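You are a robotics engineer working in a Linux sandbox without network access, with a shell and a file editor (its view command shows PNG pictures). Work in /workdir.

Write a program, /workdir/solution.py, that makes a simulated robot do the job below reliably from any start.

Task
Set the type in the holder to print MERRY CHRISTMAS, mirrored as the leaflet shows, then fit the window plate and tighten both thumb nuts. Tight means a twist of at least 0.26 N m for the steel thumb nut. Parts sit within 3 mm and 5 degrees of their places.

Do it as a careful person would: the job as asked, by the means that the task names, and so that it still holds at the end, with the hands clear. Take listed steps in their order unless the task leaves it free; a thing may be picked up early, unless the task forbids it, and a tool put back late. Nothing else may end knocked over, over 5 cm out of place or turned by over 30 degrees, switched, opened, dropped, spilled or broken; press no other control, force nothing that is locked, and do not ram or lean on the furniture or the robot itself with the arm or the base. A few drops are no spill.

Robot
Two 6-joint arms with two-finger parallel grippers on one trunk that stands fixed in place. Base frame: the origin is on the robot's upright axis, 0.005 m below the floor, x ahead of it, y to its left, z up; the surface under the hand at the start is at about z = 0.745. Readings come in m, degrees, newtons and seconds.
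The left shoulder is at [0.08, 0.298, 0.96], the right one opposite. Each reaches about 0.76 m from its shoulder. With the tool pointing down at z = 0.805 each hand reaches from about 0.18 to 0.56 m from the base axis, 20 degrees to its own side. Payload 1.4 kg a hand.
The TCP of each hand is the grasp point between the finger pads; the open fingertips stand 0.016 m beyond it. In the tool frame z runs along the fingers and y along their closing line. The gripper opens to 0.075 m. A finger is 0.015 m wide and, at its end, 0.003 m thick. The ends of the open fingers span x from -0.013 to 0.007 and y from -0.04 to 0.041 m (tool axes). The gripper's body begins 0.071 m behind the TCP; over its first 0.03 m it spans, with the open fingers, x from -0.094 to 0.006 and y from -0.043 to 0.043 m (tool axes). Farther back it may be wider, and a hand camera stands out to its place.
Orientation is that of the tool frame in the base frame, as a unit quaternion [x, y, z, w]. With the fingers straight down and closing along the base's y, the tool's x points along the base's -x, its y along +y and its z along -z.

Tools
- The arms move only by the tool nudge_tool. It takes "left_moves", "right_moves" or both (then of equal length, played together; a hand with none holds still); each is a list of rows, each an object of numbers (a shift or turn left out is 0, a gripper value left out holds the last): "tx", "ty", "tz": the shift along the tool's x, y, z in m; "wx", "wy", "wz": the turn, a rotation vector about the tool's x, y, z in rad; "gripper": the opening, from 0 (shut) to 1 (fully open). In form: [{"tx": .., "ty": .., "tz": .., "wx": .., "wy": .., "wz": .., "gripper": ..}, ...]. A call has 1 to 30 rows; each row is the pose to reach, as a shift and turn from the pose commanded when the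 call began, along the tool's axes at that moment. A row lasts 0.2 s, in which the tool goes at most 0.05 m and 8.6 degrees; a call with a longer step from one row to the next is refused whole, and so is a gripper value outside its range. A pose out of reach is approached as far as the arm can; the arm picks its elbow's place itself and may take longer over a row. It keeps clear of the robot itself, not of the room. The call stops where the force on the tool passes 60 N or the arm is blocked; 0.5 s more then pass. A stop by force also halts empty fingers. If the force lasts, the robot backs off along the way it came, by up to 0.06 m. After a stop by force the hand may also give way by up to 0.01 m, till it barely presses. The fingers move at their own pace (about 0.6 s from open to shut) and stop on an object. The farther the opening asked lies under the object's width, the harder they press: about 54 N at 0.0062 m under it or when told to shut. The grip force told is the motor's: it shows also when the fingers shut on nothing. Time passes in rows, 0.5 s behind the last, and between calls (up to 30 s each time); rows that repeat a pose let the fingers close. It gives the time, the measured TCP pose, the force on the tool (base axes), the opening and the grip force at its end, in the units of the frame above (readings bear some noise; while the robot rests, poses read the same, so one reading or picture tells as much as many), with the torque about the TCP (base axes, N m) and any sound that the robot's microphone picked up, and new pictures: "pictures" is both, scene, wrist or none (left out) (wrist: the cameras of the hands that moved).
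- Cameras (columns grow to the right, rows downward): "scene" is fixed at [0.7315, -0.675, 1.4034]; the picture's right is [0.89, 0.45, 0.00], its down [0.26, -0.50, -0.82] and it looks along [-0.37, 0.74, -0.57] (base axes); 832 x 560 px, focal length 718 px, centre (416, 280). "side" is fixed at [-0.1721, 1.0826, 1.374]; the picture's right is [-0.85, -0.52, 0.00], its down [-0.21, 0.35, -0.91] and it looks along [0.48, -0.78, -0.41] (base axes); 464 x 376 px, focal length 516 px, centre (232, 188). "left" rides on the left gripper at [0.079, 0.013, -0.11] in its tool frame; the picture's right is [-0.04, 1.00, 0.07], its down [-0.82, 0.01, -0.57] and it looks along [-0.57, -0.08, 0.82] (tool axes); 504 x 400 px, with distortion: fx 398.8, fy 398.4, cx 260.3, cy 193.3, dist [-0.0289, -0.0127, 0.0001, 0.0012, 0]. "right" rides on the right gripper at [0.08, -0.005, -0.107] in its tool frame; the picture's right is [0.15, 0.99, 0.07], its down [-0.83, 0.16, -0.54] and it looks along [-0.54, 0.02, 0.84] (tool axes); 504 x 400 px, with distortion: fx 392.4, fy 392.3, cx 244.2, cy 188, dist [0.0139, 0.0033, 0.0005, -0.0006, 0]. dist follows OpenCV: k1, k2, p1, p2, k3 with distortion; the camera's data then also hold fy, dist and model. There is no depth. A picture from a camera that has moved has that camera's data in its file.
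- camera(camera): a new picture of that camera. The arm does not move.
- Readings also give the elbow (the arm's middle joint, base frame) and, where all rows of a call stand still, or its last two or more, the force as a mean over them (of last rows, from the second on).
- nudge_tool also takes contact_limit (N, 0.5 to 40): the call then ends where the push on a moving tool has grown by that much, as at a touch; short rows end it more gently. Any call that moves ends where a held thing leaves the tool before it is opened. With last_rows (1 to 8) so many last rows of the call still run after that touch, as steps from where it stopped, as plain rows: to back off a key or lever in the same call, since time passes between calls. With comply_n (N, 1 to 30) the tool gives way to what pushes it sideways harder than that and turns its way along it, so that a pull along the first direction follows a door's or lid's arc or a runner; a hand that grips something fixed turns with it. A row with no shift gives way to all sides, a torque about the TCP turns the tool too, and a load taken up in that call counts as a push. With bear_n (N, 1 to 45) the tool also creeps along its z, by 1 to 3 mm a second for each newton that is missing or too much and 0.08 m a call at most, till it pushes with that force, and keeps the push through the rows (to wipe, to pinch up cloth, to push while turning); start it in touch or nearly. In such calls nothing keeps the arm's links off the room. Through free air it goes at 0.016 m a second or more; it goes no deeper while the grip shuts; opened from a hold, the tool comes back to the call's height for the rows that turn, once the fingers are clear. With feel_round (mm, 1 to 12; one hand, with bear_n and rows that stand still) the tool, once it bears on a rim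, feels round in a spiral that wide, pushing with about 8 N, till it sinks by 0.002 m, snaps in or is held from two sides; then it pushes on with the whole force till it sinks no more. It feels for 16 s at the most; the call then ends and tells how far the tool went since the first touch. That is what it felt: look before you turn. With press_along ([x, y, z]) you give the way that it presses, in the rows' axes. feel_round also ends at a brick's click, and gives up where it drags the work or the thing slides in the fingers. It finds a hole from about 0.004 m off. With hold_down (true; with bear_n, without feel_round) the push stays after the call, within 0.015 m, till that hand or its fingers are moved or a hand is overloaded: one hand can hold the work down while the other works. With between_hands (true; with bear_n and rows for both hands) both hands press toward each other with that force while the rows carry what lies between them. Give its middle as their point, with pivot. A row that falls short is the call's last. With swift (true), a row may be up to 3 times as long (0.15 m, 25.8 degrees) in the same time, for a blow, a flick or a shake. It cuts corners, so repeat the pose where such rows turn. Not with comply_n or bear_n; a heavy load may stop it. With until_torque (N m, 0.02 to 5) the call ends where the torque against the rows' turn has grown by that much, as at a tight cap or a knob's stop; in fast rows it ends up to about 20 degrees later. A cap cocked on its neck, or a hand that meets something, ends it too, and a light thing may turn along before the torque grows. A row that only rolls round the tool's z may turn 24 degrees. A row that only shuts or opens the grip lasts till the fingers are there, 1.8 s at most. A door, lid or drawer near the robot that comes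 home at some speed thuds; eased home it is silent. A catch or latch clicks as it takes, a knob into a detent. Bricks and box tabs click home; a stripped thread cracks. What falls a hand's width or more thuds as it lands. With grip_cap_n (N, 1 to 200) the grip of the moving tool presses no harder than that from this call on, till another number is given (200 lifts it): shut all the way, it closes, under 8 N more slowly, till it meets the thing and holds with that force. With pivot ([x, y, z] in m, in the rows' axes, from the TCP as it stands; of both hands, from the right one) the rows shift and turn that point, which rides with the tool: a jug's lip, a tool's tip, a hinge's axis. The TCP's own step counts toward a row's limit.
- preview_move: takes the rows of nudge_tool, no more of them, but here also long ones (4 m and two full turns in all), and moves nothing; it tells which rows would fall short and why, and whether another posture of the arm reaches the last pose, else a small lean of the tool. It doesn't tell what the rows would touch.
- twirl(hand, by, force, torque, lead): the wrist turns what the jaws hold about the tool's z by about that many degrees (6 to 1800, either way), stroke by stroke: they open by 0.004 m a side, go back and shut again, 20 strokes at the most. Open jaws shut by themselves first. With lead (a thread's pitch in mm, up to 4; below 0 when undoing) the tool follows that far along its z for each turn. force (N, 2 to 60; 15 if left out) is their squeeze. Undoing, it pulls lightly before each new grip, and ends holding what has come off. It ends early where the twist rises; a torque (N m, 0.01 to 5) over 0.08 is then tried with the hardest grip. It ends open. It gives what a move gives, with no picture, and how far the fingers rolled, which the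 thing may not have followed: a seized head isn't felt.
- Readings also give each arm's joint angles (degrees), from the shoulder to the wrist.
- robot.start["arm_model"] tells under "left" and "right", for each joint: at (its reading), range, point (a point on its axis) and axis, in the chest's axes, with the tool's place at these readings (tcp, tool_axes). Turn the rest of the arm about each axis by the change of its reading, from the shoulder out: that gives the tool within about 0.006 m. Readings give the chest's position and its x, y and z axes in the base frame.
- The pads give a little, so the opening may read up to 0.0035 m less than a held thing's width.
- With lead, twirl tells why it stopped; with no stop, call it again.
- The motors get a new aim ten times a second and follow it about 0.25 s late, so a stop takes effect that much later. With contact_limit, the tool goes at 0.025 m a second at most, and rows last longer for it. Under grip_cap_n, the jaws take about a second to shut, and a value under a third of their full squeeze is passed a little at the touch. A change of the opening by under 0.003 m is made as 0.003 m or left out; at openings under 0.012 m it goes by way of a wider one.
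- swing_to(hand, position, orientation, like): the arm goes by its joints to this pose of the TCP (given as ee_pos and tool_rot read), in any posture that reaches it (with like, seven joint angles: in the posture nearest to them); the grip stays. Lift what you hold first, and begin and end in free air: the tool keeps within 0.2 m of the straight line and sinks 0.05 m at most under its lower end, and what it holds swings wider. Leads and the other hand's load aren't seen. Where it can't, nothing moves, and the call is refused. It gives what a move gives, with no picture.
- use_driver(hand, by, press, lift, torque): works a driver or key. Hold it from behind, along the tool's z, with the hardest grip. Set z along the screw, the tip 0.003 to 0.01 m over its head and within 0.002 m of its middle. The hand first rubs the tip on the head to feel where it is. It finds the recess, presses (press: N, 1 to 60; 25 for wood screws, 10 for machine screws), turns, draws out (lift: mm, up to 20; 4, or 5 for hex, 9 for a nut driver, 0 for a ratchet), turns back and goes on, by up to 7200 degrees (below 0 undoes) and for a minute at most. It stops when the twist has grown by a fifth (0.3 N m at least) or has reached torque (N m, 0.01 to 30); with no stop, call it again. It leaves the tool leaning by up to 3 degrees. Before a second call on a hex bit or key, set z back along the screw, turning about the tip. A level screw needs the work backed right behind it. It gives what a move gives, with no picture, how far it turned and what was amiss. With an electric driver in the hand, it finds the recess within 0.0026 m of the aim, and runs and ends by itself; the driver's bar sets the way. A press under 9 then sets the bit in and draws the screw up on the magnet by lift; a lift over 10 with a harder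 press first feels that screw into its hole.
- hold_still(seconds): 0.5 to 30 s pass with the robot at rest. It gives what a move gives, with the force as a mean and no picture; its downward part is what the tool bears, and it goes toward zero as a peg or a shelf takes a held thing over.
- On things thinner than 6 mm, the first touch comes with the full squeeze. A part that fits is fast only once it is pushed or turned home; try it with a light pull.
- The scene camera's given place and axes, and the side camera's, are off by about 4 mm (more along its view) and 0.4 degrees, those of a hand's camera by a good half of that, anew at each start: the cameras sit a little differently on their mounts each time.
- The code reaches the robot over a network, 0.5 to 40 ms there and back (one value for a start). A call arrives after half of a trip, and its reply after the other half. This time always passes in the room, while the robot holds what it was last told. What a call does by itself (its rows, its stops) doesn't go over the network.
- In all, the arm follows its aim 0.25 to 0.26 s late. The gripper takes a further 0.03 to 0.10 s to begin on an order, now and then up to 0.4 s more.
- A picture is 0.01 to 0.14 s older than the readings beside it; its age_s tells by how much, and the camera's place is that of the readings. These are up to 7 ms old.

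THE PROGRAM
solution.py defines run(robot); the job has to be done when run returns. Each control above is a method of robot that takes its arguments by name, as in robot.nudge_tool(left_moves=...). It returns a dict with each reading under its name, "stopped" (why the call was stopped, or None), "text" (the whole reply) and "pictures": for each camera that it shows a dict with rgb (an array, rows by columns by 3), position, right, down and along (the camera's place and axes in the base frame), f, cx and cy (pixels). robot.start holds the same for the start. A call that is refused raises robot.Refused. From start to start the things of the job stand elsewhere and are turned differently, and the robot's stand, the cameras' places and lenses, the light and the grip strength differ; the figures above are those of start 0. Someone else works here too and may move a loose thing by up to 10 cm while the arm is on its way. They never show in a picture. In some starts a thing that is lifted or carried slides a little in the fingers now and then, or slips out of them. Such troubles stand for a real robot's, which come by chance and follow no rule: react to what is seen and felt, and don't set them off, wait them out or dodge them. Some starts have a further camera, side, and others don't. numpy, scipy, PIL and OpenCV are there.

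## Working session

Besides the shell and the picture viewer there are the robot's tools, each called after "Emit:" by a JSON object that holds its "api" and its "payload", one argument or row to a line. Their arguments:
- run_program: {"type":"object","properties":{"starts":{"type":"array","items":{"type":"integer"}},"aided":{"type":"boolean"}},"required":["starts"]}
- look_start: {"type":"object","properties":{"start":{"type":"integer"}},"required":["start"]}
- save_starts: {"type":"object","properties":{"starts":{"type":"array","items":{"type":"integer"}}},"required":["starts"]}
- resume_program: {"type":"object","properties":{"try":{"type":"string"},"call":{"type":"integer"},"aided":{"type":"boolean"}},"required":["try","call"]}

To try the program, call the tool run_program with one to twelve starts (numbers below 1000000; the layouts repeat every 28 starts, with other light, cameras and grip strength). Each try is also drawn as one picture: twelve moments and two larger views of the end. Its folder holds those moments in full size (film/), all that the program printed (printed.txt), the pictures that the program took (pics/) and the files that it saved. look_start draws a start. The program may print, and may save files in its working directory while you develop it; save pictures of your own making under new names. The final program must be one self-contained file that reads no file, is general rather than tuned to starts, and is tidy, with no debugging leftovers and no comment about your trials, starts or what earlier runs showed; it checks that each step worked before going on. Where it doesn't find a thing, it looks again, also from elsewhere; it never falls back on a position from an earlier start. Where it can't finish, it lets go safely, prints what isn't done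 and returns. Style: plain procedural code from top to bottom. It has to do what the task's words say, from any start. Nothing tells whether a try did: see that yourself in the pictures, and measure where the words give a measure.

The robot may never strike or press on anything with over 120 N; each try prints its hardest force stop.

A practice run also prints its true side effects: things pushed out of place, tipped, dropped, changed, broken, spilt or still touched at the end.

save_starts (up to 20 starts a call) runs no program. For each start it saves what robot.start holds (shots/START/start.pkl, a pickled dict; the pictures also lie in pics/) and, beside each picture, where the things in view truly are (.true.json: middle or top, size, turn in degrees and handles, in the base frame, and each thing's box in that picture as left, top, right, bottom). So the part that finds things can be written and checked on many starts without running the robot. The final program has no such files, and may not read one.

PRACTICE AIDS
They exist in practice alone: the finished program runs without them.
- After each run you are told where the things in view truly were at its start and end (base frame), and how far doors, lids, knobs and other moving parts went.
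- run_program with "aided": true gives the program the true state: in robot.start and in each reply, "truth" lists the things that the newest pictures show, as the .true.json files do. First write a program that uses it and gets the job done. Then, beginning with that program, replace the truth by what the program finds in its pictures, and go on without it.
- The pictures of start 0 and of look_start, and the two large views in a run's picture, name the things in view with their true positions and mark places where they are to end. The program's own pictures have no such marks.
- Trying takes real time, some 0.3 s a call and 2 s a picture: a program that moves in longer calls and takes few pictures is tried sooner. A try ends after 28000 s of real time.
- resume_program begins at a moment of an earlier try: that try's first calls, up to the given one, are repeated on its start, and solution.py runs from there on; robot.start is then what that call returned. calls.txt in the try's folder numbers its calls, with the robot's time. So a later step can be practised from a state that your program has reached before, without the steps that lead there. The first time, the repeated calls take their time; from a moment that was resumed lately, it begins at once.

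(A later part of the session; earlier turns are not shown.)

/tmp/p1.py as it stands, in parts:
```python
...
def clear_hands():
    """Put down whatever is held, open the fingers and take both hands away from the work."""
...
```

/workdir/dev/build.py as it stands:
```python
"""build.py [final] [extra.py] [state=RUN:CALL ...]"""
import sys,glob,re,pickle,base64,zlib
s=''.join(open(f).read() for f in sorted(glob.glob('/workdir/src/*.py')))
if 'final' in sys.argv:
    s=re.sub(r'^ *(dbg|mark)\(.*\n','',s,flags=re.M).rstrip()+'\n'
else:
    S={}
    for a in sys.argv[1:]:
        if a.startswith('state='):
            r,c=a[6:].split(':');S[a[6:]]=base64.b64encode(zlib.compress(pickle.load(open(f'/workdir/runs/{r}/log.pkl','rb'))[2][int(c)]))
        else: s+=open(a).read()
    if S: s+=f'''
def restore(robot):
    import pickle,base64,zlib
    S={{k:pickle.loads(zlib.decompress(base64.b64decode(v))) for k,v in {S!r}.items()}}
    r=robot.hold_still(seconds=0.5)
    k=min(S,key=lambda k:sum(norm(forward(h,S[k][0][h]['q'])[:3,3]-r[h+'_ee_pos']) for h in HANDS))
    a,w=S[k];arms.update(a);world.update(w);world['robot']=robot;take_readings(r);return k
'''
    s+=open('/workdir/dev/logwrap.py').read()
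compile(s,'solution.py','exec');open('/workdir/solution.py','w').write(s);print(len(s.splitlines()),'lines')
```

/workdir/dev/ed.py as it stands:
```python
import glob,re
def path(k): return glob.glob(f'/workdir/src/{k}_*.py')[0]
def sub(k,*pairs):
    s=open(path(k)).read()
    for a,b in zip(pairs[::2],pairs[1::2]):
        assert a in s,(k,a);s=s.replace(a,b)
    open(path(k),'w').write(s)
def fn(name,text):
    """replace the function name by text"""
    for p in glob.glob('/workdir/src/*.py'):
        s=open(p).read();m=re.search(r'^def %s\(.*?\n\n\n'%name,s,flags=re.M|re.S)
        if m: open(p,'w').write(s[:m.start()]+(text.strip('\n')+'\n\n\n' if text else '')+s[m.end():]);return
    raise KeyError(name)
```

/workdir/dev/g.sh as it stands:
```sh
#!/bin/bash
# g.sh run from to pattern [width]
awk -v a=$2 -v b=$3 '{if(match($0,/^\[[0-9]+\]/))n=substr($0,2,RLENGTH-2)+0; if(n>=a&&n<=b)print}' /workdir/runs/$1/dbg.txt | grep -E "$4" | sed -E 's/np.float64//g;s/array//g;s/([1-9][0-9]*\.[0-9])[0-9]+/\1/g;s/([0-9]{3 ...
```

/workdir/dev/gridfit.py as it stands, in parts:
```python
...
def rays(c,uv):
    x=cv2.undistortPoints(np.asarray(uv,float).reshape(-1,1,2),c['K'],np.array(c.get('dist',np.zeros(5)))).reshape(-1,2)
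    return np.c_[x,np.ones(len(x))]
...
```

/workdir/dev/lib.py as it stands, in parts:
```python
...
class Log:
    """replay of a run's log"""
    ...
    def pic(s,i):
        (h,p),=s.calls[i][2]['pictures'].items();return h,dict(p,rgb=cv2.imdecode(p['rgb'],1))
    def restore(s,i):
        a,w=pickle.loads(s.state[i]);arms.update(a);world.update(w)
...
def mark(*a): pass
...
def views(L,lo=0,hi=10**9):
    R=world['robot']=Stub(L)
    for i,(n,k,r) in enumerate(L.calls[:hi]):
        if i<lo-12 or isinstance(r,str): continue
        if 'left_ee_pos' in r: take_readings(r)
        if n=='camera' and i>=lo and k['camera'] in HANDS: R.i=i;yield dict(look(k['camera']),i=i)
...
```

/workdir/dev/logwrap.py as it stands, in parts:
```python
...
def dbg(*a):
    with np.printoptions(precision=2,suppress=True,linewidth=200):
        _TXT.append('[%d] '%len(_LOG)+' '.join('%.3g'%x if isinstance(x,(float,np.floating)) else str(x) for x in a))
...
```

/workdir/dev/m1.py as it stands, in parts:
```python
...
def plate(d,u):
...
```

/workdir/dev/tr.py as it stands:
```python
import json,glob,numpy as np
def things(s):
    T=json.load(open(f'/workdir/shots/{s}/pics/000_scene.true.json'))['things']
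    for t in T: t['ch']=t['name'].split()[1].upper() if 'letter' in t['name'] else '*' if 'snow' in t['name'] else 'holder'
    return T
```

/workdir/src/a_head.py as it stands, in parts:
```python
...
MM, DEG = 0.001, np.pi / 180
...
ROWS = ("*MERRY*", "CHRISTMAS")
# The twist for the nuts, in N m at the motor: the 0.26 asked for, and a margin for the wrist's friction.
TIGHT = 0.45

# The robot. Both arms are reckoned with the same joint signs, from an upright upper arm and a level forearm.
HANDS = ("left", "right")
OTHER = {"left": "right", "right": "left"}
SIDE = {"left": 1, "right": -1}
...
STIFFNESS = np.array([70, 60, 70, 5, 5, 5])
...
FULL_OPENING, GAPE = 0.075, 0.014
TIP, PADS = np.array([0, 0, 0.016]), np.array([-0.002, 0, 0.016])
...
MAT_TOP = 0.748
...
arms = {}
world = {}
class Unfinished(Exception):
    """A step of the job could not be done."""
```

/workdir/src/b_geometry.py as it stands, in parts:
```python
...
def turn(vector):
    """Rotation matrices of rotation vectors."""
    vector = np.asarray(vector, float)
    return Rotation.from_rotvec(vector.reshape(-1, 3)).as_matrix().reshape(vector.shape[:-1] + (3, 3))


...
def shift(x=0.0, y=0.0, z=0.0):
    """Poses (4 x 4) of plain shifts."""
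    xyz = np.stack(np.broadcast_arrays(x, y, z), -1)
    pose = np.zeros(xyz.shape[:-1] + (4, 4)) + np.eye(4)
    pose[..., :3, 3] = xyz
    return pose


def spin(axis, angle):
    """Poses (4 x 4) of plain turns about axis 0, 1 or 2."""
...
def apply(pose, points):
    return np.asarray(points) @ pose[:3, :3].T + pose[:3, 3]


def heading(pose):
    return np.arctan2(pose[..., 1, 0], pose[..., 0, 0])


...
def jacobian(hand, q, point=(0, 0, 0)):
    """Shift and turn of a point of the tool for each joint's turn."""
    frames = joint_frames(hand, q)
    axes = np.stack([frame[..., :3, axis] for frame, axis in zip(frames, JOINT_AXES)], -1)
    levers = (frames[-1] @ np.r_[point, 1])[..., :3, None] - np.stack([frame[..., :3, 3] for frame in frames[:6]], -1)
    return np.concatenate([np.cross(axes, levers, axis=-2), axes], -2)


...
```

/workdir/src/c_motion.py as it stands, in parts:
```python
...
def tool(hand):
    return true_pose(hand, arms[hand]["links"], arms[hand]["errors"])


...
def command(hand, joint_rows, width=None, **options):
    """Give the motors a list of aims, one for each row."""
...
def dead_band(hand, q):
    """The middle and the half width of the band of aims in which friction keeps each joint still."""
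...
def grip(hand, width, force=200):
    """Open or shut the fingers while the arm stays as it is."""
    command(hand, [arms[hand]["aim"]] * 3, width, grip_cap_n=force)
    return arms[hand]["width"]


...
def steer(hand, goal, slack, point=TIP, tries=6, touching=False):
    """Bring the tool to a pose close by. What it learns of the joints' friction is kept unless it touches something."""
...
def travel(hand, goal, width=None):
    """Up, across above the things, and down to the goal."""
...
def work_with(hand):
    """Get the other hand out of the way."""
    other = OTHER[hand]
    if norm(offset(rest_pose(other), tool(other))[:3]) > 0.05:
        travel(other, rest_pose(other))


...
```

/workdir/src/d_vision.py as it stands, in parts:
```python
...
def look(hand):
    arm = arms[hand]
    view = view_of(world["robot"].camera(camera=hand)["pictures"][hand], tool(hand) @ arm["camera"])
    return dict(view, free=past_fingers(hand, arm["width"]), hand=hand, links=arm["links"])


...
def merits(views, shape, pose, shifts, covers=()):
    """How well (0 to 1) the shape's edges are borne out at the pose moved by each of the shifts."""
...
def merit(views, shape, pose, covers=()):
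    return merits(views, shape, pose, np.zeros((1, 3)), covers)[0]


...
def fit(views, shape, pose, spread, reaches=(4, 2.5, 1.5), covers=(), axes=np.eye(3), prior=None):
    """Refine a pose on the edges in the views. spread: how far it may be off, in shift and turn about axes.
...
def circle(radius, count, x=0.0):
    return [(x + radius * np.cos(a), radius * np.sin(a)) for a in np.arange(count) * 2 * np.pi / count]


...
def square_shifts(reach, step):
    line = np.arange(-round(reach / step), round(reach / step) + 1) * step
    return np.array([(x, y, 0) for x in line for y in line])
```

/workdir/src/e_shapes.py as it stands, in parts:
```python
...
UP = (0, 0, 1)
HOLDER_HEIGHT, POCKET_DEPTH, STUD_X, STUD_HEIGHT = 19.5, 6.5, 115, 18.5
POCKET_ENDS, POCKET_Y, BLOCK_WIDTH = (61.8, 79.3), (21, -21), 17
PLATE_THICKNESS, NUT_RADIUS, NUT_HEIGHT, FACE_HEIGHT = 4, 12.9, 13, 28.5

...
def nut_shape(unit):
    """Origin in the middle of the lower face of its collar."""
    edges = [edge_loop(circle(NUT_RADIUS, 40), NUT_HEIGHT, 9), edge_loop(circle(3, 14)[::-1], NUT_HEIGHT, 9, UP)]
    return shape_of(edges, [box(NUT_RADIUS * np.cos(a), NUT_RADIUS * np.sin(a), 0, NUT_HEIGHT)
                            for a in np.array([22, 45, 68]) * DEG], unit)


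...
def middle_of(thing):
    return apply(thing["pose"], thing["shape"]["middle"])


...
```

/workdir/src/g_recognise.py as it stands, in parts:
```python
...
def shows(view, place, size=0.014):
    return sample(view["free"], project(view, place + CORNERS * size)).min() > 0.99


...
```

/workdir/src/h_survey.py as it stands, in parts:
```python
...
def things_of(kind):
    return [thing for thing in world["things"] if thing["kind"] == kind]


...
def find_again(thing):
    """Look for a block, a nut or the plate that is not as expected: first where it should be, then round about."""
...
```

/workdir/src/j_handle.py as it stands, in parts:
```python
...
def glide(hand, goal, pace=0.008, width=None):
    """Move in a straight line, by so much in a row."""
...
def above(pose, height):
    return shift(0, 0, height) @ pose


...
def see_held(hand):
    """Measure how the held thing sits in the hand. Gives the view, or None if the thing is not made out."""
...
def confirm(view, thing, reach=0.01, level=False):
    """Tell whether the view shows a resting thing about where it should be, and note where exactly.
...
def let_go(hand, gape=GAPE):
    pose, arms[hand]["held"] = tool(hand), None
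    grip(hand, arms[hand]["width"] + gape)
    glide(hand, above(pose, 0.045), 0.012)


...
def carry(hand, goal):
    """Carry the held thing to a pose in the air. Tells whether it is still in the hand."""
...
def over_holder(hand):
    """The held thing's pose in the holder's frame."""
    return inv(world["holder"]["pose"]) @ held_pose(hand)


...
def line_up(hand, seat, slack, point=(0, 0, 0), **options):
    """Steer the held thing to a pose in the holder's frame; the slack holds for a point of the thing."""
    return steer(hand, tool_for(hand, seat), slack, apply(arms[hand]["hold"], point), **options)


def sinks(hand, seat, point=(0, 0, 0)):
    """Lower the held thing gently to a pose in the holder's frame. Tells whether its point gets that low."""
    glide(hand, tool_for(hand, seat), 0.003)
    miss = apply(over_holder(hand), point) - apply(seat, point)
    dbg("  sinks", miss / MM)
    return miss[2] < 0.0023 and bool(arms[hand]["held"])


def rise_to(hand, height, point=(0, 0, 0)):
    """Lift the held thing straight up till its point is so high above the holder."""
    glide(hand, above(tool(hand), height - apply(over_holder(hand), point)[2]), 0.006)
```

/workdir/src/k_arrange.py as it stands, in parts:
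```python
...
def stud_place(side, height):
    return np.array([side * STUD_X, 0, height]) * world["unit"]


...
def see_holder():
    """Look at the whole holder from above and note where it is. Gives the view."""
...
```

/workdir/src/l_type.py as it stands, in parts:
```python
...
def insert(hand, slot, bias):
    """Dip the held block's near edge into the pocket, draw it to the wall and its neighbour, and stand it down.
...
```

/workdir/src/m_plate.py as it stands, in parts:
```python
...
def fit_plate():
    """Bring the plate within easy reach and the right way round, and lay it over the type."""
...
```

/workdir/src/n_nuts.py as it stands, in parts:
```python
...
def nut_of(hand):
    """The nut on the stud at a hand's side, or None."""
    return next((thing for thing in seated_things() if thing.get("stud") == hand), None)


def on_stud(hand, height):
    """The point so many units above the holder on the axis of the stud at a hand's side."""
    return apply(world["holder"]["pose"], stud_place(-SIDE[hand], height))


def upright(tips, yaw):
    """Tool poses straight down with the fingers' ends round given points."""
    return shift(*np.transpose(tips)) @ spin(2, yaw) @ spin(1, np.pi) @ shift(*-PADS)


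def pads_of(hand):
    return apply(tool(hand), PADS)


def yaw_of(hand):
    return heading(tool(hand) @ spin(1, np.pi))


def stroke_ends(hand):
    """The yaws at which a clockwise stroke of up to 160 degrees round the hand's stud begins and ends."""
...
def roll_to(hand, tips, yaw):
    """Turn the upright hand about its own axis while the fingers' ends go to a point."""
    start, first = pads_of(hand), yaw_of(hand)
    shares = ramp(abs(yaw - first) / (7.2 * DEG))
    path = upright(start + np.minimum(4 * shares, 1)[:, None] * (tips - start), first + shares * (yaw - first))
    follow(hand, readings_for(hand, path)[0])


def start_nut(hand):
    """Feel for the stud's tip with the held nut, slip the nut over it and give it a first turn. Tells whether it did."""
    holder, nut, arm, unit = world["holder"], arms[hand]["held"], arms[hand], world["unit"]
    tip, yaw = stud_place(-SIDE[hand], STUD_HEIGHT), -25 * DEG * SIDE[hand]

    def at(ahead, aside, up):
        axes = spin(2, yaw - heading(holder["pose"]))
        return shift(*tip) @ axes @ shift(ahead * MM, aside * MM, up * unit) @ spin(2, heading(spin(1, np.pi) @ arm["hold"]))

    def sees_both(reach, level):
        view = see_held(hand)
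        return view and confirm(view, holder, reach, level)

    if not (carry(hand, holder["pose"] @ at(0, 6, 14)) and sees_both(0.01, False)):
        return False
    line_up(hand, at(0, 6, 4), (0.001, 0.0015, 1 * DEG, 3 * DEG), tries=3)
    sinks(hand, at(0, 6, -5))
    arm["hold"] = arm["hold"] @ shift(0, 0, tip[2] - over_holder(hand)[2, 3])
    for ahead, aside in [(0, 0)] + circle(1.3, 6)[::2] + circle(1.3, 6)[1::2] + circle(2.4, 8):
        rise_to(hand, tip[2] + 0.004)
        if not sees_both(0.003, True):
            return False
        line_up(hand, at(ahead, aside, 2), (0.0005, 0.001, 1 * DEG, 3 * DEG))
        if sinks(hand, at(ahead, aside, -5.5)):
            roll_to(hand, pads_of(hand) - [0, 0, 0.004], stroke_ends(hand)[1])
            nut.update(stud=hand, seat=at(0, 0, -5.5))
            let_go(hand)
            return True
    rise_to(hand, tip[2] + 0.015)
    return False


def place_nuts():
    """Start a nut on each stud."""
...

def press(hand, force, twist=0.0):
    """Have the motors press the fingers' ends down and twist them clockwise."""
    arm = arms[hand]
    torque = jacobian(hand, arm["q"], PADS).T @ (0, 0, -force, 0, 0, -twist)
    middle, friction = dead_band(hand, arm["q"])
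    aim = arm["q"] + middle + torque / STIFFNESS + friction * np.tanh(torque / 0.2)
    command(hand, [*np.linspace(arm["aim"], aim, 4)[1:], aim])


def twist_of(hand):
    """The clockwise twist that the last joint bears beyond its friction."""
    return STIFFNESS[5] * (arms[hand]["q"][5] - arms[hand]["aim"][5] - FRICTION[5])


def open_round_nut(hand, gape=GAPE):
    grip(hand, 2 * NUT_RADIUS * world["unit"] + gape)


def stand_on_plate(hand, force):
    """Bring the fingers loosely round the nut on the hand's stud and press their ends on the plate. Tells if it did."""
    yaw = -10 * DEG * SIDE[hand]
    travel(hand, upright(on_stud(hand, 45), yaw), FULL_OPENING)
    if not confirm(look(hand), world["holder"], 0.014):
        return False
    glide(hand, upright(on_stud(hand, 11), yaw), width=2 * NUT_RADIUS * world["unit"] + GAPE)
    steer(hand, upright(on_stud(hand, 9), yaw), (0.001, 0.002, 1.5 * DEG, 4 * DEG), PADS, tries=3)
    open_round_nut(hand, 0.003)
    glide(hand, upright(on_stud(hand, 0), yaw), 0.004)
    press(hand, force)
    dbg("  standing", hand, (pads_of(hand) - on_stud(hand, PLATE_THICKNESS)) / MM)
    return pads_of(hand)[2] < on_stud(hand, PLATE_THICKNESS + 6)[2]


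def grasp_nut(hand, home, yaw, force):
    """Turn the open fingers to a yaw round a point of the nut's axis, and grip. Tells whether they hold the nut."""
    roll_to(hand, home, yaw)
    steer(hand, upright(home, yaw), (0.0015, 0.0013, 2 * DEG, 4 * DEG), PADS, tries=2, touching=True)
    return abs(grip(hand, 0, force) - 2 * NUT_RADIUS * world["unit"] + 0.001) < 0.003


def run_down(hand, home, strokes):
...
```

View /tmp/a.png

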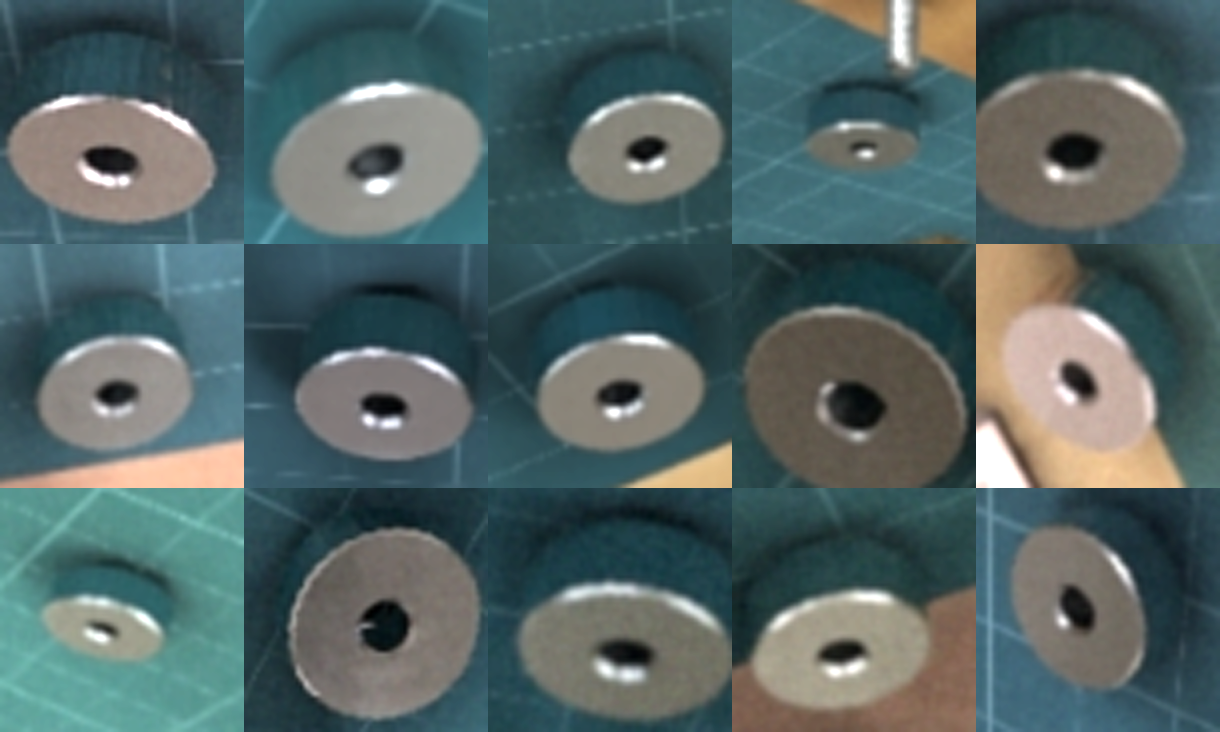

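```bash
cd /workdir/dev && cat > t2.py <<'E'
from lib import *
import lib
lib.dbg=lambda *a:0
for s in (1,4,6,8,9,11,16,23):
    L=Log(f'021_start{s}');k=min(i for i in L.state if pickle.loads(L.state[i])[1]['things']);L.restore(k)
    V=list(views(L,0,k));u=world['unit'];sh=nut_shape(u)
    for n in things_of('nut'):
        p=middle_of(n);vs=[v for v in V if shows(v,p,0.015)]
        vs.sort(key=lambda v:norm(v['pose'][:3,3]-p)); vs=vs[:9]
        A=np.zeros((3,3));b=np.zeros(3);ms=[];rays=[];sc=[]
        for v in vs:
            S=square_shifts(0.012,0.0005);pose=shift(*S[merits([v],sh,n['pose'],S).argmax()])@n['pose']
            pose=fit([v],sh,pose,(.02,.02,.02,1e-4,1e-4,1e-4))[0];m=merit([v],sh,pose);ms.append(m)
            if m<0.55: continue
            e=v['pose'][:3,3];t=apply(pose,(0,0,NUT_HEIGHT*u));d=(t-e)/norm(t-e);P=(np.eye(3)-np.outer(d,d))/norm(t-e)**2;A+=P;b+=P@e;rays.append((e,d,norm(t-e)))
        x=np.linalg.solve(A,b)
        print(s,'u %.2f'%(u/MM),'floor',n['pose'][2,3].round(4),'top %.1f u'%((x[2]-MAT_TOP)/u),'res',np.array([norm(np.cross(x-e,d))/MM for e,d,_ in rays]).round(1),'R %.2f'%np.median([NUT_RADIUS*norm(x-e)/l for e,d,l in rays]))
E
python t2.py
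```

```text
1 u 0.99 floor 0.7485 top 11.9 u res [0.3 0.5 1.9 3.2 2.1 1.5 0.6 1.1 1.6] R 13.00
1 u 0.99 floor 0.7487 top 13.7 u res [0.9 0.9 0.8 0.8 2.  1.7 2.  1.4 1.7] R 12.99
4 u 1.01 floor 0.748 top 10.0 u res [1.  7.9 2.5 5.3 5.3 1.5 4.2 4.5 1. ] R 13.04
4 u 1.01 floor 0.7486 top 11.3 u res [0.1 0.5 1.4 0.7 0.8 2.  1.5 1.7 1.6] R 13.01
6 u 1.01 floor 0.7485 top 10.6 u res [1.7 0.7 3.3 3.6 3.3 2.  0.9 2.6 1.1] R 13.17
8 u 0.97 floor 0.7483 top 11.6 u res [0.3 1.7 2.  5.6 2.2 2.6 1.4] R 12.99
8 u 0.97 floor 0.7486 top 10.5 u res [3.2 1.2 2.2 4.4 1.5 2.8 1.9 3.9 0.7] R 13.03
9 u 1.07 floor 0.7486 top 12.1 u res [2.7 1.  1.  4.6 3.8 1.4 4.6] R 12.98
9 u 1.07 floor 0.7479 top 12.3 u res [1.8 0.5 1.8 2.2 1.8 1.6 1.3 4.1 2.5] R 12.94
11 u 0.97 floor 0.7478 top 10.6 u res [0.4 2.5 1.4 3.9 1.7 4.  1. ] R 12.89
11 u 0.97 floor 0.7487 top 12.8 u res [1.  2.3 1.6 4.  2.6 3.  4.2 1.5 0.7] R 12.94
16 u 1.05 floor 0.7481 top 13.3 u res [2.  1.4 2.7 0.8 2.3 1.2 2.2 1.3 0.4] R 12.97
16 u 1.05 floor 0.7488 top 11.7 u res [2.5 1.8 2.3 2.8 1.6 1.2 2.3 2.2 3. ] R 13.02
23 u 0.98 floor 0.7484 top 9.1 u res [1.1 3.5 3.5 2.2 3.4 1.9] R 13.05
23 u 0.98 floor 0.7481 top 10.2 u res [1.7 1.5 1.2 2.8 2.  1.5 2.9 4.9] R 12.95
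```

```bash
cd /workdir && dev/g.sh 024_start1 57 125 "sinks|held|confirm|MARK|gripped" 150 | head -50;  dev/g.sh 023_start1 0 200 "sinks" 150 | head -20
```

```text
[57] confirm nut 0.71 [8.7 -0.33 0.21 -0. -1.0 -0.]
[57] MARK shunted
[59] confirm nut 0.63 [-2.5 0.76 -0. -0. -0.18 -0.]
[63] gripped 24.5 25.7
[66] held 0.60 [-1.9 -0.07 0.07 0.06 0.8 0.01]
[66] confirm holder 0.70 [0.31 0.37 -1.0 -0.05 0.05 0.15]
[68] sinks [-0.14 -0.14 3.6]
[70] held 0.58 [0.97 -0.06 0.08 0.03 0.79 0.01]
[70] confirm holder 0.68 [-1.0 2.1 0. 0. -0. -0.03]
[74] sinks [-1.3 2.0 -0.75]
[79] MARK nut
[82] confirm nut 0.80 [2.1 0.97 0.16 -0.35 -0.97 0.]
[86] gripped 24.7 25.7
[89] held 0.74 [-1.5 -0.25 -0.01 -0.12 0.02 0.08]
[93] confirm nut 0.75 [2.2 -0.75 0.12 -0.23 -0.82 0.]
[93] MARK shunted
[95] confirm nut 0.63 [0.1 1.0 0.04 -0.19 -0.17 -0.]
[99] gripped 24.5 25.7
[102] held 0.45 [-0.86 -0.32 0.04 -0.22 0.42 -0.]
[102] confirm holder 0.60 [0.91 -0.97 1.1 0.12 0.21 -0.02]
[104] sinks [-0.49 -0.8 0.14]
[106] held 0.53 [3.5 0.39 0.07 0.08 0.6 0.]
[106] confirm holder 0.57 [-1.2 -1.4 0. -0. 0. 0.2]
[113] sinks [-0.44 -0.71 7.9]
[115] held 0.57 [0.07 0.02 0.05 0.1 0.48 0.]
[115] confirm holder 0.59 [0.99 0.45 -0. -0. -0. -0.31]
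[118] sinks [0.87 0.04 1.5]
[123] MARK nut
[76] sinks [-1.6 -0.05 3.1]
[81] sinks [0.16 1.7 5.3]
[87] sinks [0.21 0.78 5.0]
[93] sinks [0.08 -0.45 5.]
[100] sinks [-0.18 0.87 -0.76]
[135] sinks [0.58 -0.05 2.0]
[144] sinks [1.6 1.5 -0.57]
```

```bash
cd /workdir && python - <<'E'
import sys;sys.path.insert(0,'dev')
from ed import *
sub('e','19.5, 6.5, 115, 18.5','19.5, 6.5, 115, 16.3','4, 12.9, 13, 28.5','4, 13, 12.5, 28.5')
sub('a','''# The twist for the nuts, in N m at the motor: the 0.26 asked for, and a margin for the wrist's friction.
TIGHT = 0.45
''','''# The twist of a tight nut, the most that the wrist's friction adds to its reading, and the reading to aim for, in N m.
TIGHT, ROLL_FRICTION, FIRM = 0.26, 0.2, 0.62
''')
fn('start_nut','''
def start_nut(hand):
    """Feel for the stud's tip with the held nut, slip the nut over it and give it a first turn. Tells whether it did."""
    holder, nut, arm, unit = world["holder"], arms[hand]["held"], arms[hand], world["unit"]
    tip, yaw = stud_place(-SIDE[hand], STUD_HEIGHT), -25 * DEG * SIDE[hand]

    def at(ahead, aside, up):
        place = shift(*tip) @ spin(2, yaw - heading(holder["pose"])) @ shift(ahead * MM, aside * MM, up * unit)
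        return place @ spin(2, heading(spin(1, np.pi) @ arm["hold"]))

    def sees_both(reach, level):
        view = see_held(hand)
        return view and confirm(view, holder, reach, level)

    if not (carry(hand, holder["pose"] @ at(0, 5, 16)) and sees_both(0.01, False)):
        return False
    line_up(hand, at(0, 5, 4), (0.001, 0.0015, 1 * DEG, 3 * DEG), tries=3)
    sinks(hand, at(0, 5, -4))
    for ahead, aside in [(0, 0)] + circle(1.3, 6)[::2] + circle(1.3, 6)[1::2] + circle(2.4, 8):
        arm["hold"] = arm["hold"] @ shift(0, 0, np.clip(0.7 * (tip[2] - over_holder(hand)[2, 3]), -0.0015, 0.0015))
        rise_to(hand, tip[2] + 0.004)
        if not sees_both(0.003, True):
            return False
        line_up(hand, at(ahead, aside, 2), (0.0005, 0.001, 1 * DEG, 3 * DEG))
        if sinks(hand, at(ahead, aside, -6)):
            roll_to(hand, pads_of(hand) - [0, 0, 0.004], stroke_ends(hand)[1])
            nut.update(stud=hand, seat=at(0, 0, -6), twists=[])
            let_go(hand)
            return True
    rise_to(hand, tip[2] + 0.015)
    return False
''')
for n in 'press twist_of stand_on_plate grasp_nut run_down twist_home screw_down nut_height tighten tighten_nuts open_round_nut'.split(): fn(n,'')
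open(path('n'),'a').write('''def press(hand, force, twist=0.0):
    """Have the motors press the fingers' ends down and twist them clockwise. Gives the twist that is then read."""
    arm = arms[hand]
    torque = jacobian(hand, arm["q"], PADS).T @ (0, 0, -force, 0, 0, -twist)
    middle, friction = dead_band(hand, arm["q"])
    aim = arm["q"] + middle + torque / STIFFNESS + friction * np.tanh(torque / 0.2)
    return command(hand, [*np.linspace(arm["aim"], aim, 4)[1:], aim])[hand + "_ft_torque"][2]


def open_round_nut(hand, gape=GAPE):
    grip(hand, 2 * NUT_RADIUS * world["unit"] + gape)


def hold_down(hand):
    """Press the fingers' ends on the plate, close beside the nut, so that the holder stays put."""
    open_round_nut(hand, 0.003)
    glide(hand, above(tool(hand), on_stud(hand, 0)[2] - pads_of(hand)[2]), 0.004)
    press(hand, 18)


def stand_on_plate(hand):
    """Bring the fingers down round the nut on the hand's stud. Tells whether they got to the plate."""
    yaw = -10 * DEG * SIDE[hand]
    travel(hand, upright(on_stud(hand, 45), yaw), FULL_OPENING)
    if not confirm(look(hand), world["holder"], 0.014):
        return False
    glide(hand, upright(on_stud(hand, 11), yaw), width=2 * NUT_RADIUS * world["unit"] + GAPE)
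    steer(hand, upright(on_stud(hand, 9), yaw), (0.001, 0.002, 1.5 * DEG, 4 * DEG), PADS, tries=3)
    hold_down(hand)
    dbg("  standing", hand, (pads_of(hand) - on_stud(hand, PLATE_THICKNESS)) / MM)
    return pads_of(hand)[2] < on_stud(hand, PLATE_THICKNESS + 6)[2]


def centre_on(hand, axis):
    """A guessed point of the gripped nut's axis, moved to half way between the pads."""
    closing = tool(hand)[:3, 1] * [1, 1, 0]
    return axis + closing * ((pads_of(hand) - axis) @ closing)


def grasp_nut(hand, axis, yaw):
    """Open the fingers, turn them to a yaw round a point of the nut's axis, and grip. Tells whether they hold the nut."""
    open_round_nut(hand)
    roll_to(hand, axis, yaw)
    steer(hand, upright(axis, yaw), (0.0015, 0.0013, 2 * DEG, 4 * DEG), PADS, tries=2, touching=True)
    return abs(grip(hand, 0) - 2 * NUT_RADIUS * world["unit"] + 0.001) < 0.003


def run_down(hand, axis):
    """Turn the gripped nut through a stroke, in parts, till it resists. Gives the axis as felt, and whether it did."""
    arm, height = arms[hand], pads_of(hand)[2] - 0.001
    for yaw in np.linspace(yaw_of(hand), stroke_ends(hand)[1], 5)[1:]:
        roll_to(hand, np.r_[axis[:2], height], yaw)
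        dbg("  part", (arm["q"][5] - arm["aim"][5]) / DEG, arm["width"] / MM, (pads_of(hand) - axis) / MM, axis / MM, pads_of(OTHER[hand]) / MM)
        if arm["unsure"] or arm["q"][5] - arm["aim"][5] > -0.2 * DEG:
            return axis, True
        axis = centre_on(hand, axis)
    return axis, False


def twist_home(hand):
    """Twist the gripped nut on, step by step, for as long as it resists. Gives the twist that it then bore."""
    twists = [press(hand, 4, 0.65)]
    for _ in range(10):
        twists.append(press(hand, 4, 0.65))
        dbg("  twist", np.array(twists[-2:]), yaw_of(hand) / DEG, arms[hand]["width"] / MM, pads_of(hand) / MM, pads_of(OTHER[hand]) / MM)
        if max(twists[-2:]) < ROLL_FRICTION + 0.03 or min(twists[-2:]) > FIRM:
            break
    press(hand, 0)
    return min(twists[-2:])


def is_tight(nut):
    """Whether the nut bore a firm twist in the last grip or, where the pads slip, enough of a twist in the last three."""
    twists = [0, 0, 0] + nut["twists"]
    return twists[-1] > FIRM or min(twists[-3:]) > TIGHT + ROLL_FRICTION


def screw_down(hand):
    """Tighten the nut that the hand stands over, and stand on the plate again. Tells whether the nut is tight."""
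    nut, first = nut_of(hand), stroke_ends(hand)[0]
    press(hand, 1)
    axis, resists = pads_of(hand) + [0, 0, 0.004], is_tight(nut)
    for _ in range(28):
        if arms[OTHER[hand]]["unsure"]:
            press(OTHER[hand], 18)
        for yaw in (first - 80 * DEG, first - 10 * DEG) if resists else [first]:
            if not grasp_nut(hand, axis, yaw):
                return False
            axis = centre_on(hand, axis)
        if resists:
            nut["twists"].append(twist_home(hand))
            resists = nut["twists"][-1] > ROLL_FRICTION + 0.1
            if is_tight(nut):
                open_round_nut(hand)
                roll_to(hand, axis, -10 * DEG * SIDE[hand])
                hold_down(hand)
                return True
        if not resists:
            axis, resists = run_down(hand, axis)
    return False


def nut_is_on(hand):
    """Look whether there is a nut on the hand's stud."""
    holder, shape = world["holder"], nut_of(hand)["shape"]
    shifts = (square_shifts(0.001, 0.0005)[:, None] + np.arange(-0.002, 0.015, 0.0005)[:, None] * UP).reshape(-1, 3)
    work_with(hand)
    for yaw in (0, -40 * DEG * SIDE[hand]):
        travel(hand, upright(on_stud(hand, 50), yaw), FULL_OPENING)
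        view = look(hand)
        confirm(view, holder)
        scores = merits([view], shape, shift(*on_stud(hand, PLATE_THICKNESS)), shifts)
        dbg("  NUT", hand, scores.max(), shifts[scores.argmax()] / MM)
        if scores.max() > 0.33:
            return True
    return False


def tighten_nuts():
    """Each hand tightens its nut while the other holds the holder down; then both nuts are tried once more."""
    for _ in range(5):
        place_nuts()
        work_with(HANDS[0])
        done = all(stand_on_plate(hand) for hand in HANDS) and all(screw_down(hand) for hand in 2 * HANDS)
        mark("screwed")
        for hand in HANDS:
            if pads_of(hand)[2] < on_stud(hand, 30)[2]:
                press(hand, 0)
                open_round_nut(hand)
                glide(hand, above(tool(hand), 0.045), 0.012)
        if done:
            return
        see_holder()
        for hand in HANDS:
            if not nut_is_on(hand):
                find_again(nut_of(hand))
    raise Unfinished("a thumb nut is not tight")


''')
E
cat > dev/r1.py <<'E'
def undo_test():
    work_with('left');see_holder()
    for h in HANDS: nut_is_on(h)
    work_with('left')
    if not all(stand_on_plate(h) for h in HANDS): return
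    for h in HANDS:
        press(h,1);axis=pads_of(h)+[0,0,0.004];first,last=stroke_ends(h)
        for yaw in (last+90*DEG,last+20*DEG): grasp_nut(h,axis,yaw);axis=centre_on(h,axis)
        out=[];y0=yaw_of(h)
        for k in range(16):
            t=press(h,4,-0.65);out.append('%.0f:%.2f'%((yaw_of(h)-y0)/DEG,-t))
            if k>2 and t>-0.2: break
        print('undo',h,*out)
        press(h,0);open_round_nut(h);roll_to(h,axis,-10*DEG*SIDE[h]);hold_down(h)
    for h in HANDS: press(h,0);open_round_nut(h);glide(h,above(tool(h),0.045),0.012)
def run(robot):
    restore(robot);world.setdefault('failed',[])
    for h in HANDS: arms[h].setdefault('unsure',False)
    for n in things_of('nut'): n['shape']=nut_shape(world['unit'])
    if 'seat' not in world['plate']: fit_plate();print('plate');mark('plate on')
    tighten_nuts();print('tight',[np.round(nut_of(h)['twists'],2).tolist() for h in HANDS])
    clear_hands();mark('end')
    undo_test()
    clear_hands()
E
python dev/names.py; python dev/build.py dev/r1.py state=021_start1:883 state=021_start6:910 state=021_start9:707
```

```text
UNDEFINED H0 in rep
UNDEFINED A0 in rep
unused globals: []
long lines: 3
2463 lines
```

Emit:
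{"api": "resume_program", "payload": {
  "try": "021_start9",
  "call": 707,
  "aided": true
}}

```text
start 9: the program ran to its end; ended at 1901 s after 381 calls; force stops 0; side effects: none; picture: runs/026_start9/film.png
truly, at the start (base frame, m): wooden type holder middle [0.556, -0.048, 0.765], turned -76.0 degrees; snowflake type block middle [0.404, 0.205, 0.746], turned -151.0 degrees; letter m type block middle [0.416, 0.086, 0.752], turned -136.0 degrees; letter e type block middle [0.737, -0.304, 0.76], turned -89.0 degrees; letter r type block middle [0.664, 0.261, 0.76], turned 142.0 degrees; letter r type block middle [0.544, 0.153, 0.76], turned 74.0 degrees; letter y type block middle [0.593, -0.212, 0.76], turned -109.0 degrees; snowflake type block middle [0.398, 0.314, 0.752], turned -49.0 degrees; letter c type block middle [0.469, 0.097, 0.76], turned 121.0 degrees; letter h type block middle [0.421, -0.047, 0.752], turned -171.0 degrees; letter r type block middle [0.307, 0.227, 0.752], turned -24.0 degrees; letter i type block middle [0.401, -0.223, 0.752], turned -36.0 degrees; letter s type block middle [0.412, 0.033, 0.752], turned -110.0 degrees; letter t type block middle [0.391, -0.368, 0.752], turned -10.0 degrees; letter m type block middle [0.503, 0.326, 0.752], turned -53.0 degrees; letter a type block middle [0.489, -0.129, 0.76], turned -172.0 degrees
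truly, at the end (base frame, m): wooden type holder middle [0.367, -0.268, 0.757], turned -106.0 degrees; snowflake type block middle [0.405, -0.22, 0.766], turned 74.0 degrees; letter m type block middle [0.357, -0.225, 0.766], turned -106.0 degrees; letter e type block middle [0.385, -0.291, 0.766], turned -106.0 degrees; letter r type block middle [0.39, -0.273, 0.766], turned -106.0 degrees; letter r type block middle [0.337, -0.295, 0.766], turned -106.0 degrees; letter y type block middle [0.4, -0.238, 0.766], turned -106.0 degrees; snowflake type block middle [0.374, -0.326, 0.766], turned -106.0 degrees; letter c type block middle [0.326, -0.33, 0.766], turned -106.0 degrees; letter h type block middle [0.332, -0.313, 0.766], turned 74.0 degrees; letter r type block middle [0.395, -0.256, 0.766], turned -106.0 degrees; letter i type block middle [0.342, -0.278, 0.766], turned 74.0 degrees; letter s type block middle [0.367, -0.19, 0.766], turned -106.0 degrees; letter t type block middle [0.352, -0.243, 0.766], turned -106.0 degrees; letter m type block middle [0.38, -0.308, 0.766], turned -106.0 degrees; letter a type block middle [0.362, -0.208, 0.766], turned -106.0 degrees
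plate
 ~~~~~~~~~~^^
  File "solution.py", line 2211, in place_nuts
    bring_holder_near()
    ~~~~~~~~~~~~~~~~~^^
  File "solution.py", line 1777, in bring_holder_near
    raise Unfinished("the holder could not be brought within reach")
<run_path>.Unfinished: the holder could not be brought within reach

real 617 cpu 31
```

```bash
cd /workdir && dev/g.sh 026_start9 0 9999 "part|twist|standing|STOPPED|NUT|MARK|sinks|TAKE|PLATE" 130 | head -120
```

```text
[1] TAKE plate None [677 -29.5 759] right 0.98 to [510 180 748] lean 44.2
[16] MARK shunted
[16] TAKE plate None [512 183 749] left 0.09 to [356 0.83 788] lean 0.37
[46] PLATE [0.57 0.35 0.49 0.44] [-0.3 -0.8 0.03 0.02 0.01 0.01]
[46] MARK plate
[48] MARK plate on
[48] TAKE nut None [603 -272 754] right 1.6 to [365 -120 781] lean 8.5e-07
[64] sinks [1.0 -0.45 0.35]
[73] sinks [-0.99 -0.32 3.7]
[82] sinks [-0.33 -0.75 4.9]
[91] sinks [0.76 0.85 5.8]
[100] sinks [-1.0 -0.28 6.1]
[109] sinks [0.9 -1.6 6.2]
[115] sinks [-1.3 1.1 6.1]
[124] sinks [-0.51 -2.6 6.2]
[133] sinks [0.52 -0.75 6.1]
[142] sinks [1.3 -0.16 6.0]
[151] sinks [1.5 0.17 6.2]
[160] sinks [1.6 -2.0 6.1]
[169] sinks [0.6 -1.3 6.1]
[178] sinks [-0.83 -2.0 6.2]
[187] sinks [0.34 -3.7 5.6]
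[196] sinks [0.31 -7.3 5.9]
[210] standing 0.97 ('I', (0.2))
[220] standing 1.3 ('R', (0.38))
[220] standing 1.4 ('I', (0.43))
[220] standing 1.4 ('I', (0.46))
[220] standing 1.4 ('*', (0.41))
[220] standing 0.97 ('I', (0.2))
[220] standing 0 None
[220] standing 0 None
[220] standing 1.3 ('R', (0.38))
[220] standing 1.4 ('I', (0.43))
[220] standing 1.4 ('I', (0.46))
[220] standing 1.4 ('*', (0.41))
[220] standing 0.97 ('I', (0.2))
[220] standing 0 None
[220] standing 0 None
[227] standing 1.3 ('Y', (0.39))
[233] standing 1.3 ('I', (0.36))
[239] standing 1.4 ('T', (0.45))
[245] standing 1.2 ('E', (0.39))
[251] standing 0.94 ('I', (0.18))
[257] standing 0 None
[263] standing 0.92 ('I', (0.12))
[297] MARK nut
[297] TAKE block Y [396 -235 755] right 5.0 to [360 -500 740] lean 0.14
[305] standing 0 None
[319] standing 0 None
[319] standing 0 None
[325] standing 0 None
[325] MARK shunted
[325] TAKE block I [331 -282 754] right 4.6 to [360 -500 740] lean 0.31
[334] standing 0 None
[348] standing 0 None
[348] standing 0 None
[354] standing 0 None
[354] MARK shunted
[354] TAKE block E [372 -295 755] right 5.2 to [360 -500 740] lean 15
[363] standing 0 None
[375] standing 0 None
[375] standing 0 None
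[381] standing 0 None
[381] MARK shunted
 tighten_nuts();print('tight',[np.round(nut_of(h)['twists'],2).tolist() for h in HANDS])
```

```bash
cd /workdir && dev/g.sh 026_start9 48 204 "sinks|held|confirm|gripped" 130 | head -60; ls runs/026_start9/pics | head -50 | tr '\n' ' '; cat dev/pics.py
```

```text
[52] confirm nut 0.81 [1.1 -2.2 -0.14 -0.64 -0.46 -0.]
[57] gripped 26.8 27.8
[60] held 0.51 [2.7 -0.61 0.09 -0.15 0.62 0.]
[60] confirm holder 0.65 [0.27 1.1 -0.45 0.61 0.01 0.07]
[64] sinks [1.0 -0.45 0.35]
[66] held 0.44 [1.1 -0.27 0.06 -0.26 0.49 0.]
[66] confirm holder 0.61 [-1.2 1.4 -0. -0. 0. -0.1]
[73] sinks [-0.99 -0.32 3.7]
[75] held 0.38 [1.0 -0.05 0.07 -0.1 0.62 -0.]
[75] confirm holder 0.62 [0.85 0.13 0. 0. -0. 0.18]
[82] sinks [-0.33 -0.75 4.9]
[84] held 0.44 [0.81 -0.08 0.08 -0.01 0.69 -0.]
[84] confirm holder 0.62 [1.2 0.4 -0. 0. -0. 0.61]
[91] sinks [0.76 0.85 5.8]
[93] held 0.40 [0.78 0.4 0.07 -0.02 0.66 -0.]
[93] confirm holder 0.63 [1.7 -0.48 -0. -0. 0. 0.44]
[100] sinks [-1.0 -0.28 6.1]
[102] held 0.46 [-0.02 -0.46 0.09 -0. 0.8 -0.01]
[102] confirm holder 0.61 [1.5 -0.61 -0. -0. 0. 0.53]
[109] sinks [0.9 -1.6 6.2]
[111] held 0.46 [0.17 0.01 0.08 -0. 0.78 -0.01]
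[111] confirm holder 0.62 [0.88 0.44 -0. 0. 0. 0.74]
[115] sinks [-1.3 1.1 6.1]
[117] held 0.37 [0.21 -0.9 0.06 0.06 0.64 -0.01]
[117] confirm holder 0.63 [2.1 0.55 -0. 0. 0. 0.99]
[124] sinks [-0.51 -2.6 6.2]
[126] held 0.38 [0.17 0.58 0.08 0.11 0.87 -0.02]
[126] confirm holder 0.59 [1.8 2.3 0.01 0. -0. 0.1]
[133] sinks [0.52 -0.75 6.1]
[135] held 0.39 [0.14 -0.52 0.06 0.18 0.72 -0.03]
[135] confirm holder 0.61 [2.1 1.6 0. 0. -0. 1.3]
[142] sinks [1.3 -0.16 6.0]
[144] held 0.38 [-0.38 -0.84 0.04 0.06 0.36 -0.01]
[144] confirm holder 0.60 [2.6 2.7 0.01 0. -0. 0.67]
[151] sinks [1.5 0.17 6.2]
[153] held 0.43 [0.94 0.96 0.09 0.14 1.0 -0.02]
[153] confirm holder 0.61 [1.2 3.3 0. 0. -0. 0.55]
[160] sinks [1.6 -2.0 6.1]
[162] held 0.45 [0.52 1.2 0.06 -0.05 0.79 0.01]
[162] confirm holder 0.61 [-0.82 0.68 0. 0. -0. -0.04]
[169] sinks [0.6 -1.3 6.1]
[171] held 0.48 [0.1 -0.63 0.09 0.01 1.1 -0.]
[171] confirm holder 0.59 [1.0 -0.29 0.01 0. -0. 0.13]
[178] sinks [-0.83 -2.0 6.2]
[180] held 0.45 [0.05 -0.65 0.07 0.11 1.0 -0.02]
[180] confirm holder 0.58 [0.66 -0.46 0. 0. -0. 0.18]
[187] sinks [0.34 -3.7 5.6]
[189] held 0.50 [0.72 0.59 0.08 0.06 1.0 -0.01]
[189] confirm holder 0.61 [0.8 -1.1 0. 0. -0. 0.38]
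[196] sinks [0.31 -7.3 5.9]
[199] held 0.51 [2.9 -0.61 0.08 -0.01 1.0 0.]
[203] confirm nut 0.25 [8.0 -10.0 0.02 0.15 0.1 0.]
1000_right.json 1000_right.png 1002_right.json 1002_right.png 1004_right.json 1004_right.png 1006_right.json 1006_right.png 1008_right.json 1008_right.png 1010_right.json 1010_right.png 1012_right.json 1012_right.png 1014_right.json 1014_right.png 1016_right.json 1016_right.png 1018_right.json 1018_right.png 1020_right.json 1020_right.png 1022_right.json 1022_right.png 1024_right.json 1024_right.png 1026_right.json 1026_right.png 1028_right.json 1028_right.png 1031_right.json 1031_right.png 1033_right.json 1033_right.png 1035_right.json 1035_right.png 1037_right.json 1037_right.png 1039_right.json 1039_right.png 1042_left.json 1042_left.png 1044_left.json 1044_left.png 1047_right.json 1047_right.png 1049_right.json 1049_right.png 1051_right.json 1051_right.png """pics.py run out cols scale call..."""
from lib import *
L=Log(sys.argv[1]);cols,sc=int(sys.argv[3]),float(sys.argv[4]);ims=[]
ids=[]
for a in sys.argv[5:]:
    if '-' in a: lo,hi=map(int,a.split('-'));ids+=[i for i in range(lo,min(hi+1,len(L.calls))) if L.calls[i][0]=='camera']
    else: ids.append(max(i for i in range(int(a)+1) if L.calls[i][0]=='camera'))
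for i in ids:
    h,p=L.pic(i);im=cv2.resize(cv2.convertScaleAbs(p['rgb'][...,::-1],alpha=1.25),None,fx=sc,fy=sc,interpolation=cv2.INTER_AREA if sc<1 else cv2.INTER_CUBIC);cv2.putText(im,f'{i} {h}',(3,14),0,0.5,(0,255,255),1);ims.append(im)
H=max(i.shape[0] for i in ims);W=max(i.shape[1] for i in ims);M=np.zeros(((len(ims)+cols-1)//cols*H,cols*W,3),np.uint8)
for k,i in enumerate(ims): M[k//cols*H:k//cols*H+i.shape[0],k%cols*W:k%cols*W+i.shape[1]]=i
cv2.imwrite(sys.argv[2],M,[cv2.IMWRITE_JPEG_QUALITY,92])
```

```bash
cd /workdir/dev && cat > t3.py <<'E'
from lib import *
L=Log('026_start9');T=[]
for i in (59,65,74,92,134,179):
    h,p=L.pic(i);im=p['rgb'][60:260,130:370,::-1];T.append(cv2.convertScaleAbs(cv2.resize(im,None,fx=2,fy=2,interpolation=cv2.INTER_CUBIC),alpha=1.25))
cv2.imwrite('/tmp/a.png',np.vstack([np.hstack(T[:3]),np.hstack(T[3:])]))
E
python t3.py; cd ..; dev/g.sh 026_start9 48 75 "." 130 | head -40
```

```text
[48] sight 0.69 [0.47 0.8 -0.85 -0.4 0.01 0.08]
[48] type * 0.6 -0.2 -0 0.54; M 1.0 -0.2 -0 0.69; E 1.4 -0.1 0 0.80; R 0.5 -0.2 0 0.79; R -1.0 -0.6 -0 0.78; Y -0.2 -0.2 2 0.71; *
[48] MARK plate on
[48] TAKE nut None [603 -272 754] right 1.6 to [365 -120 781] lean 8.5e-07
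[52] confirm nut 0.81 [1.1 -2.2 -0.14 -0.64 -0.46 -0.]
[54] steer [-1.9 0.09 -3.1 0.08 0.56 -0.03]
[55] steer [-2.3 -0.24 -5.1 0.07 0.59 0.09]
[56] steer [-0.71 -0.71 -0.9 0.14 0. -0.06]
[57] gripped 26.8 27.8
[60] held 0.51 [2.7 -0.61 0.09 -0.15 0.62 0.]
[60] confirm holder 0.65 [0.27 1.1 -0.45 0.61 0.01 0.07]
[60] steer [3.4 -0.08 -13.2 0.62 -0.79 0.6]
[61] steer [-1.1 -1.3 -1.6 0.49 -0.28 -1.0]
[62] steer [-0.23 -1.1 -1.1 0.25 -0.69 -0.21]
[63] steer [-0.05 -0.12 0.1 0.47 -0.81 -0.25]
[64] sinks [1.0 -0.45 0.35]
[66] held 0.44 [1.1 -0.27 0.06 -0.26 0.49 0.]
[66] confirm holder 0.61 [-1.2 1.4 -0. -0. 0. -0.1]
[66] steer [1.6 -1.2 -1.2 0.18 -0.53 -0.09]
[67] steer [1.0 -0.44 -1.1 0.33 -0.42 -0.56]
[68] steer [0.63 -0.47 -1.3 0.33 -0.36 -0.67]
[69] steer [1.2 0. 0.23 0.44 -0.55 -0.77]
[70] steer [1.0 0.21 0.28 0.51 -0.49 -0.77]
[71] steer [1.0 0.2 0.3 0.5 -0.49 -0.77]
[72] steer [1.0 0.19 0.31 0.5 -0.48 -0.77]
[73] sinks [-0.99 -0.32 3.7]
[75] held 0.38 [1.0 -0.05 0.07 -0.1 0.62 -0.]
[75] confirm holder 0.62 [0.85 0.13 0. 0. -0. 0.18]
[75] steer [4.4 0.64 3.2 0.32 -1.0 -0.08]
```

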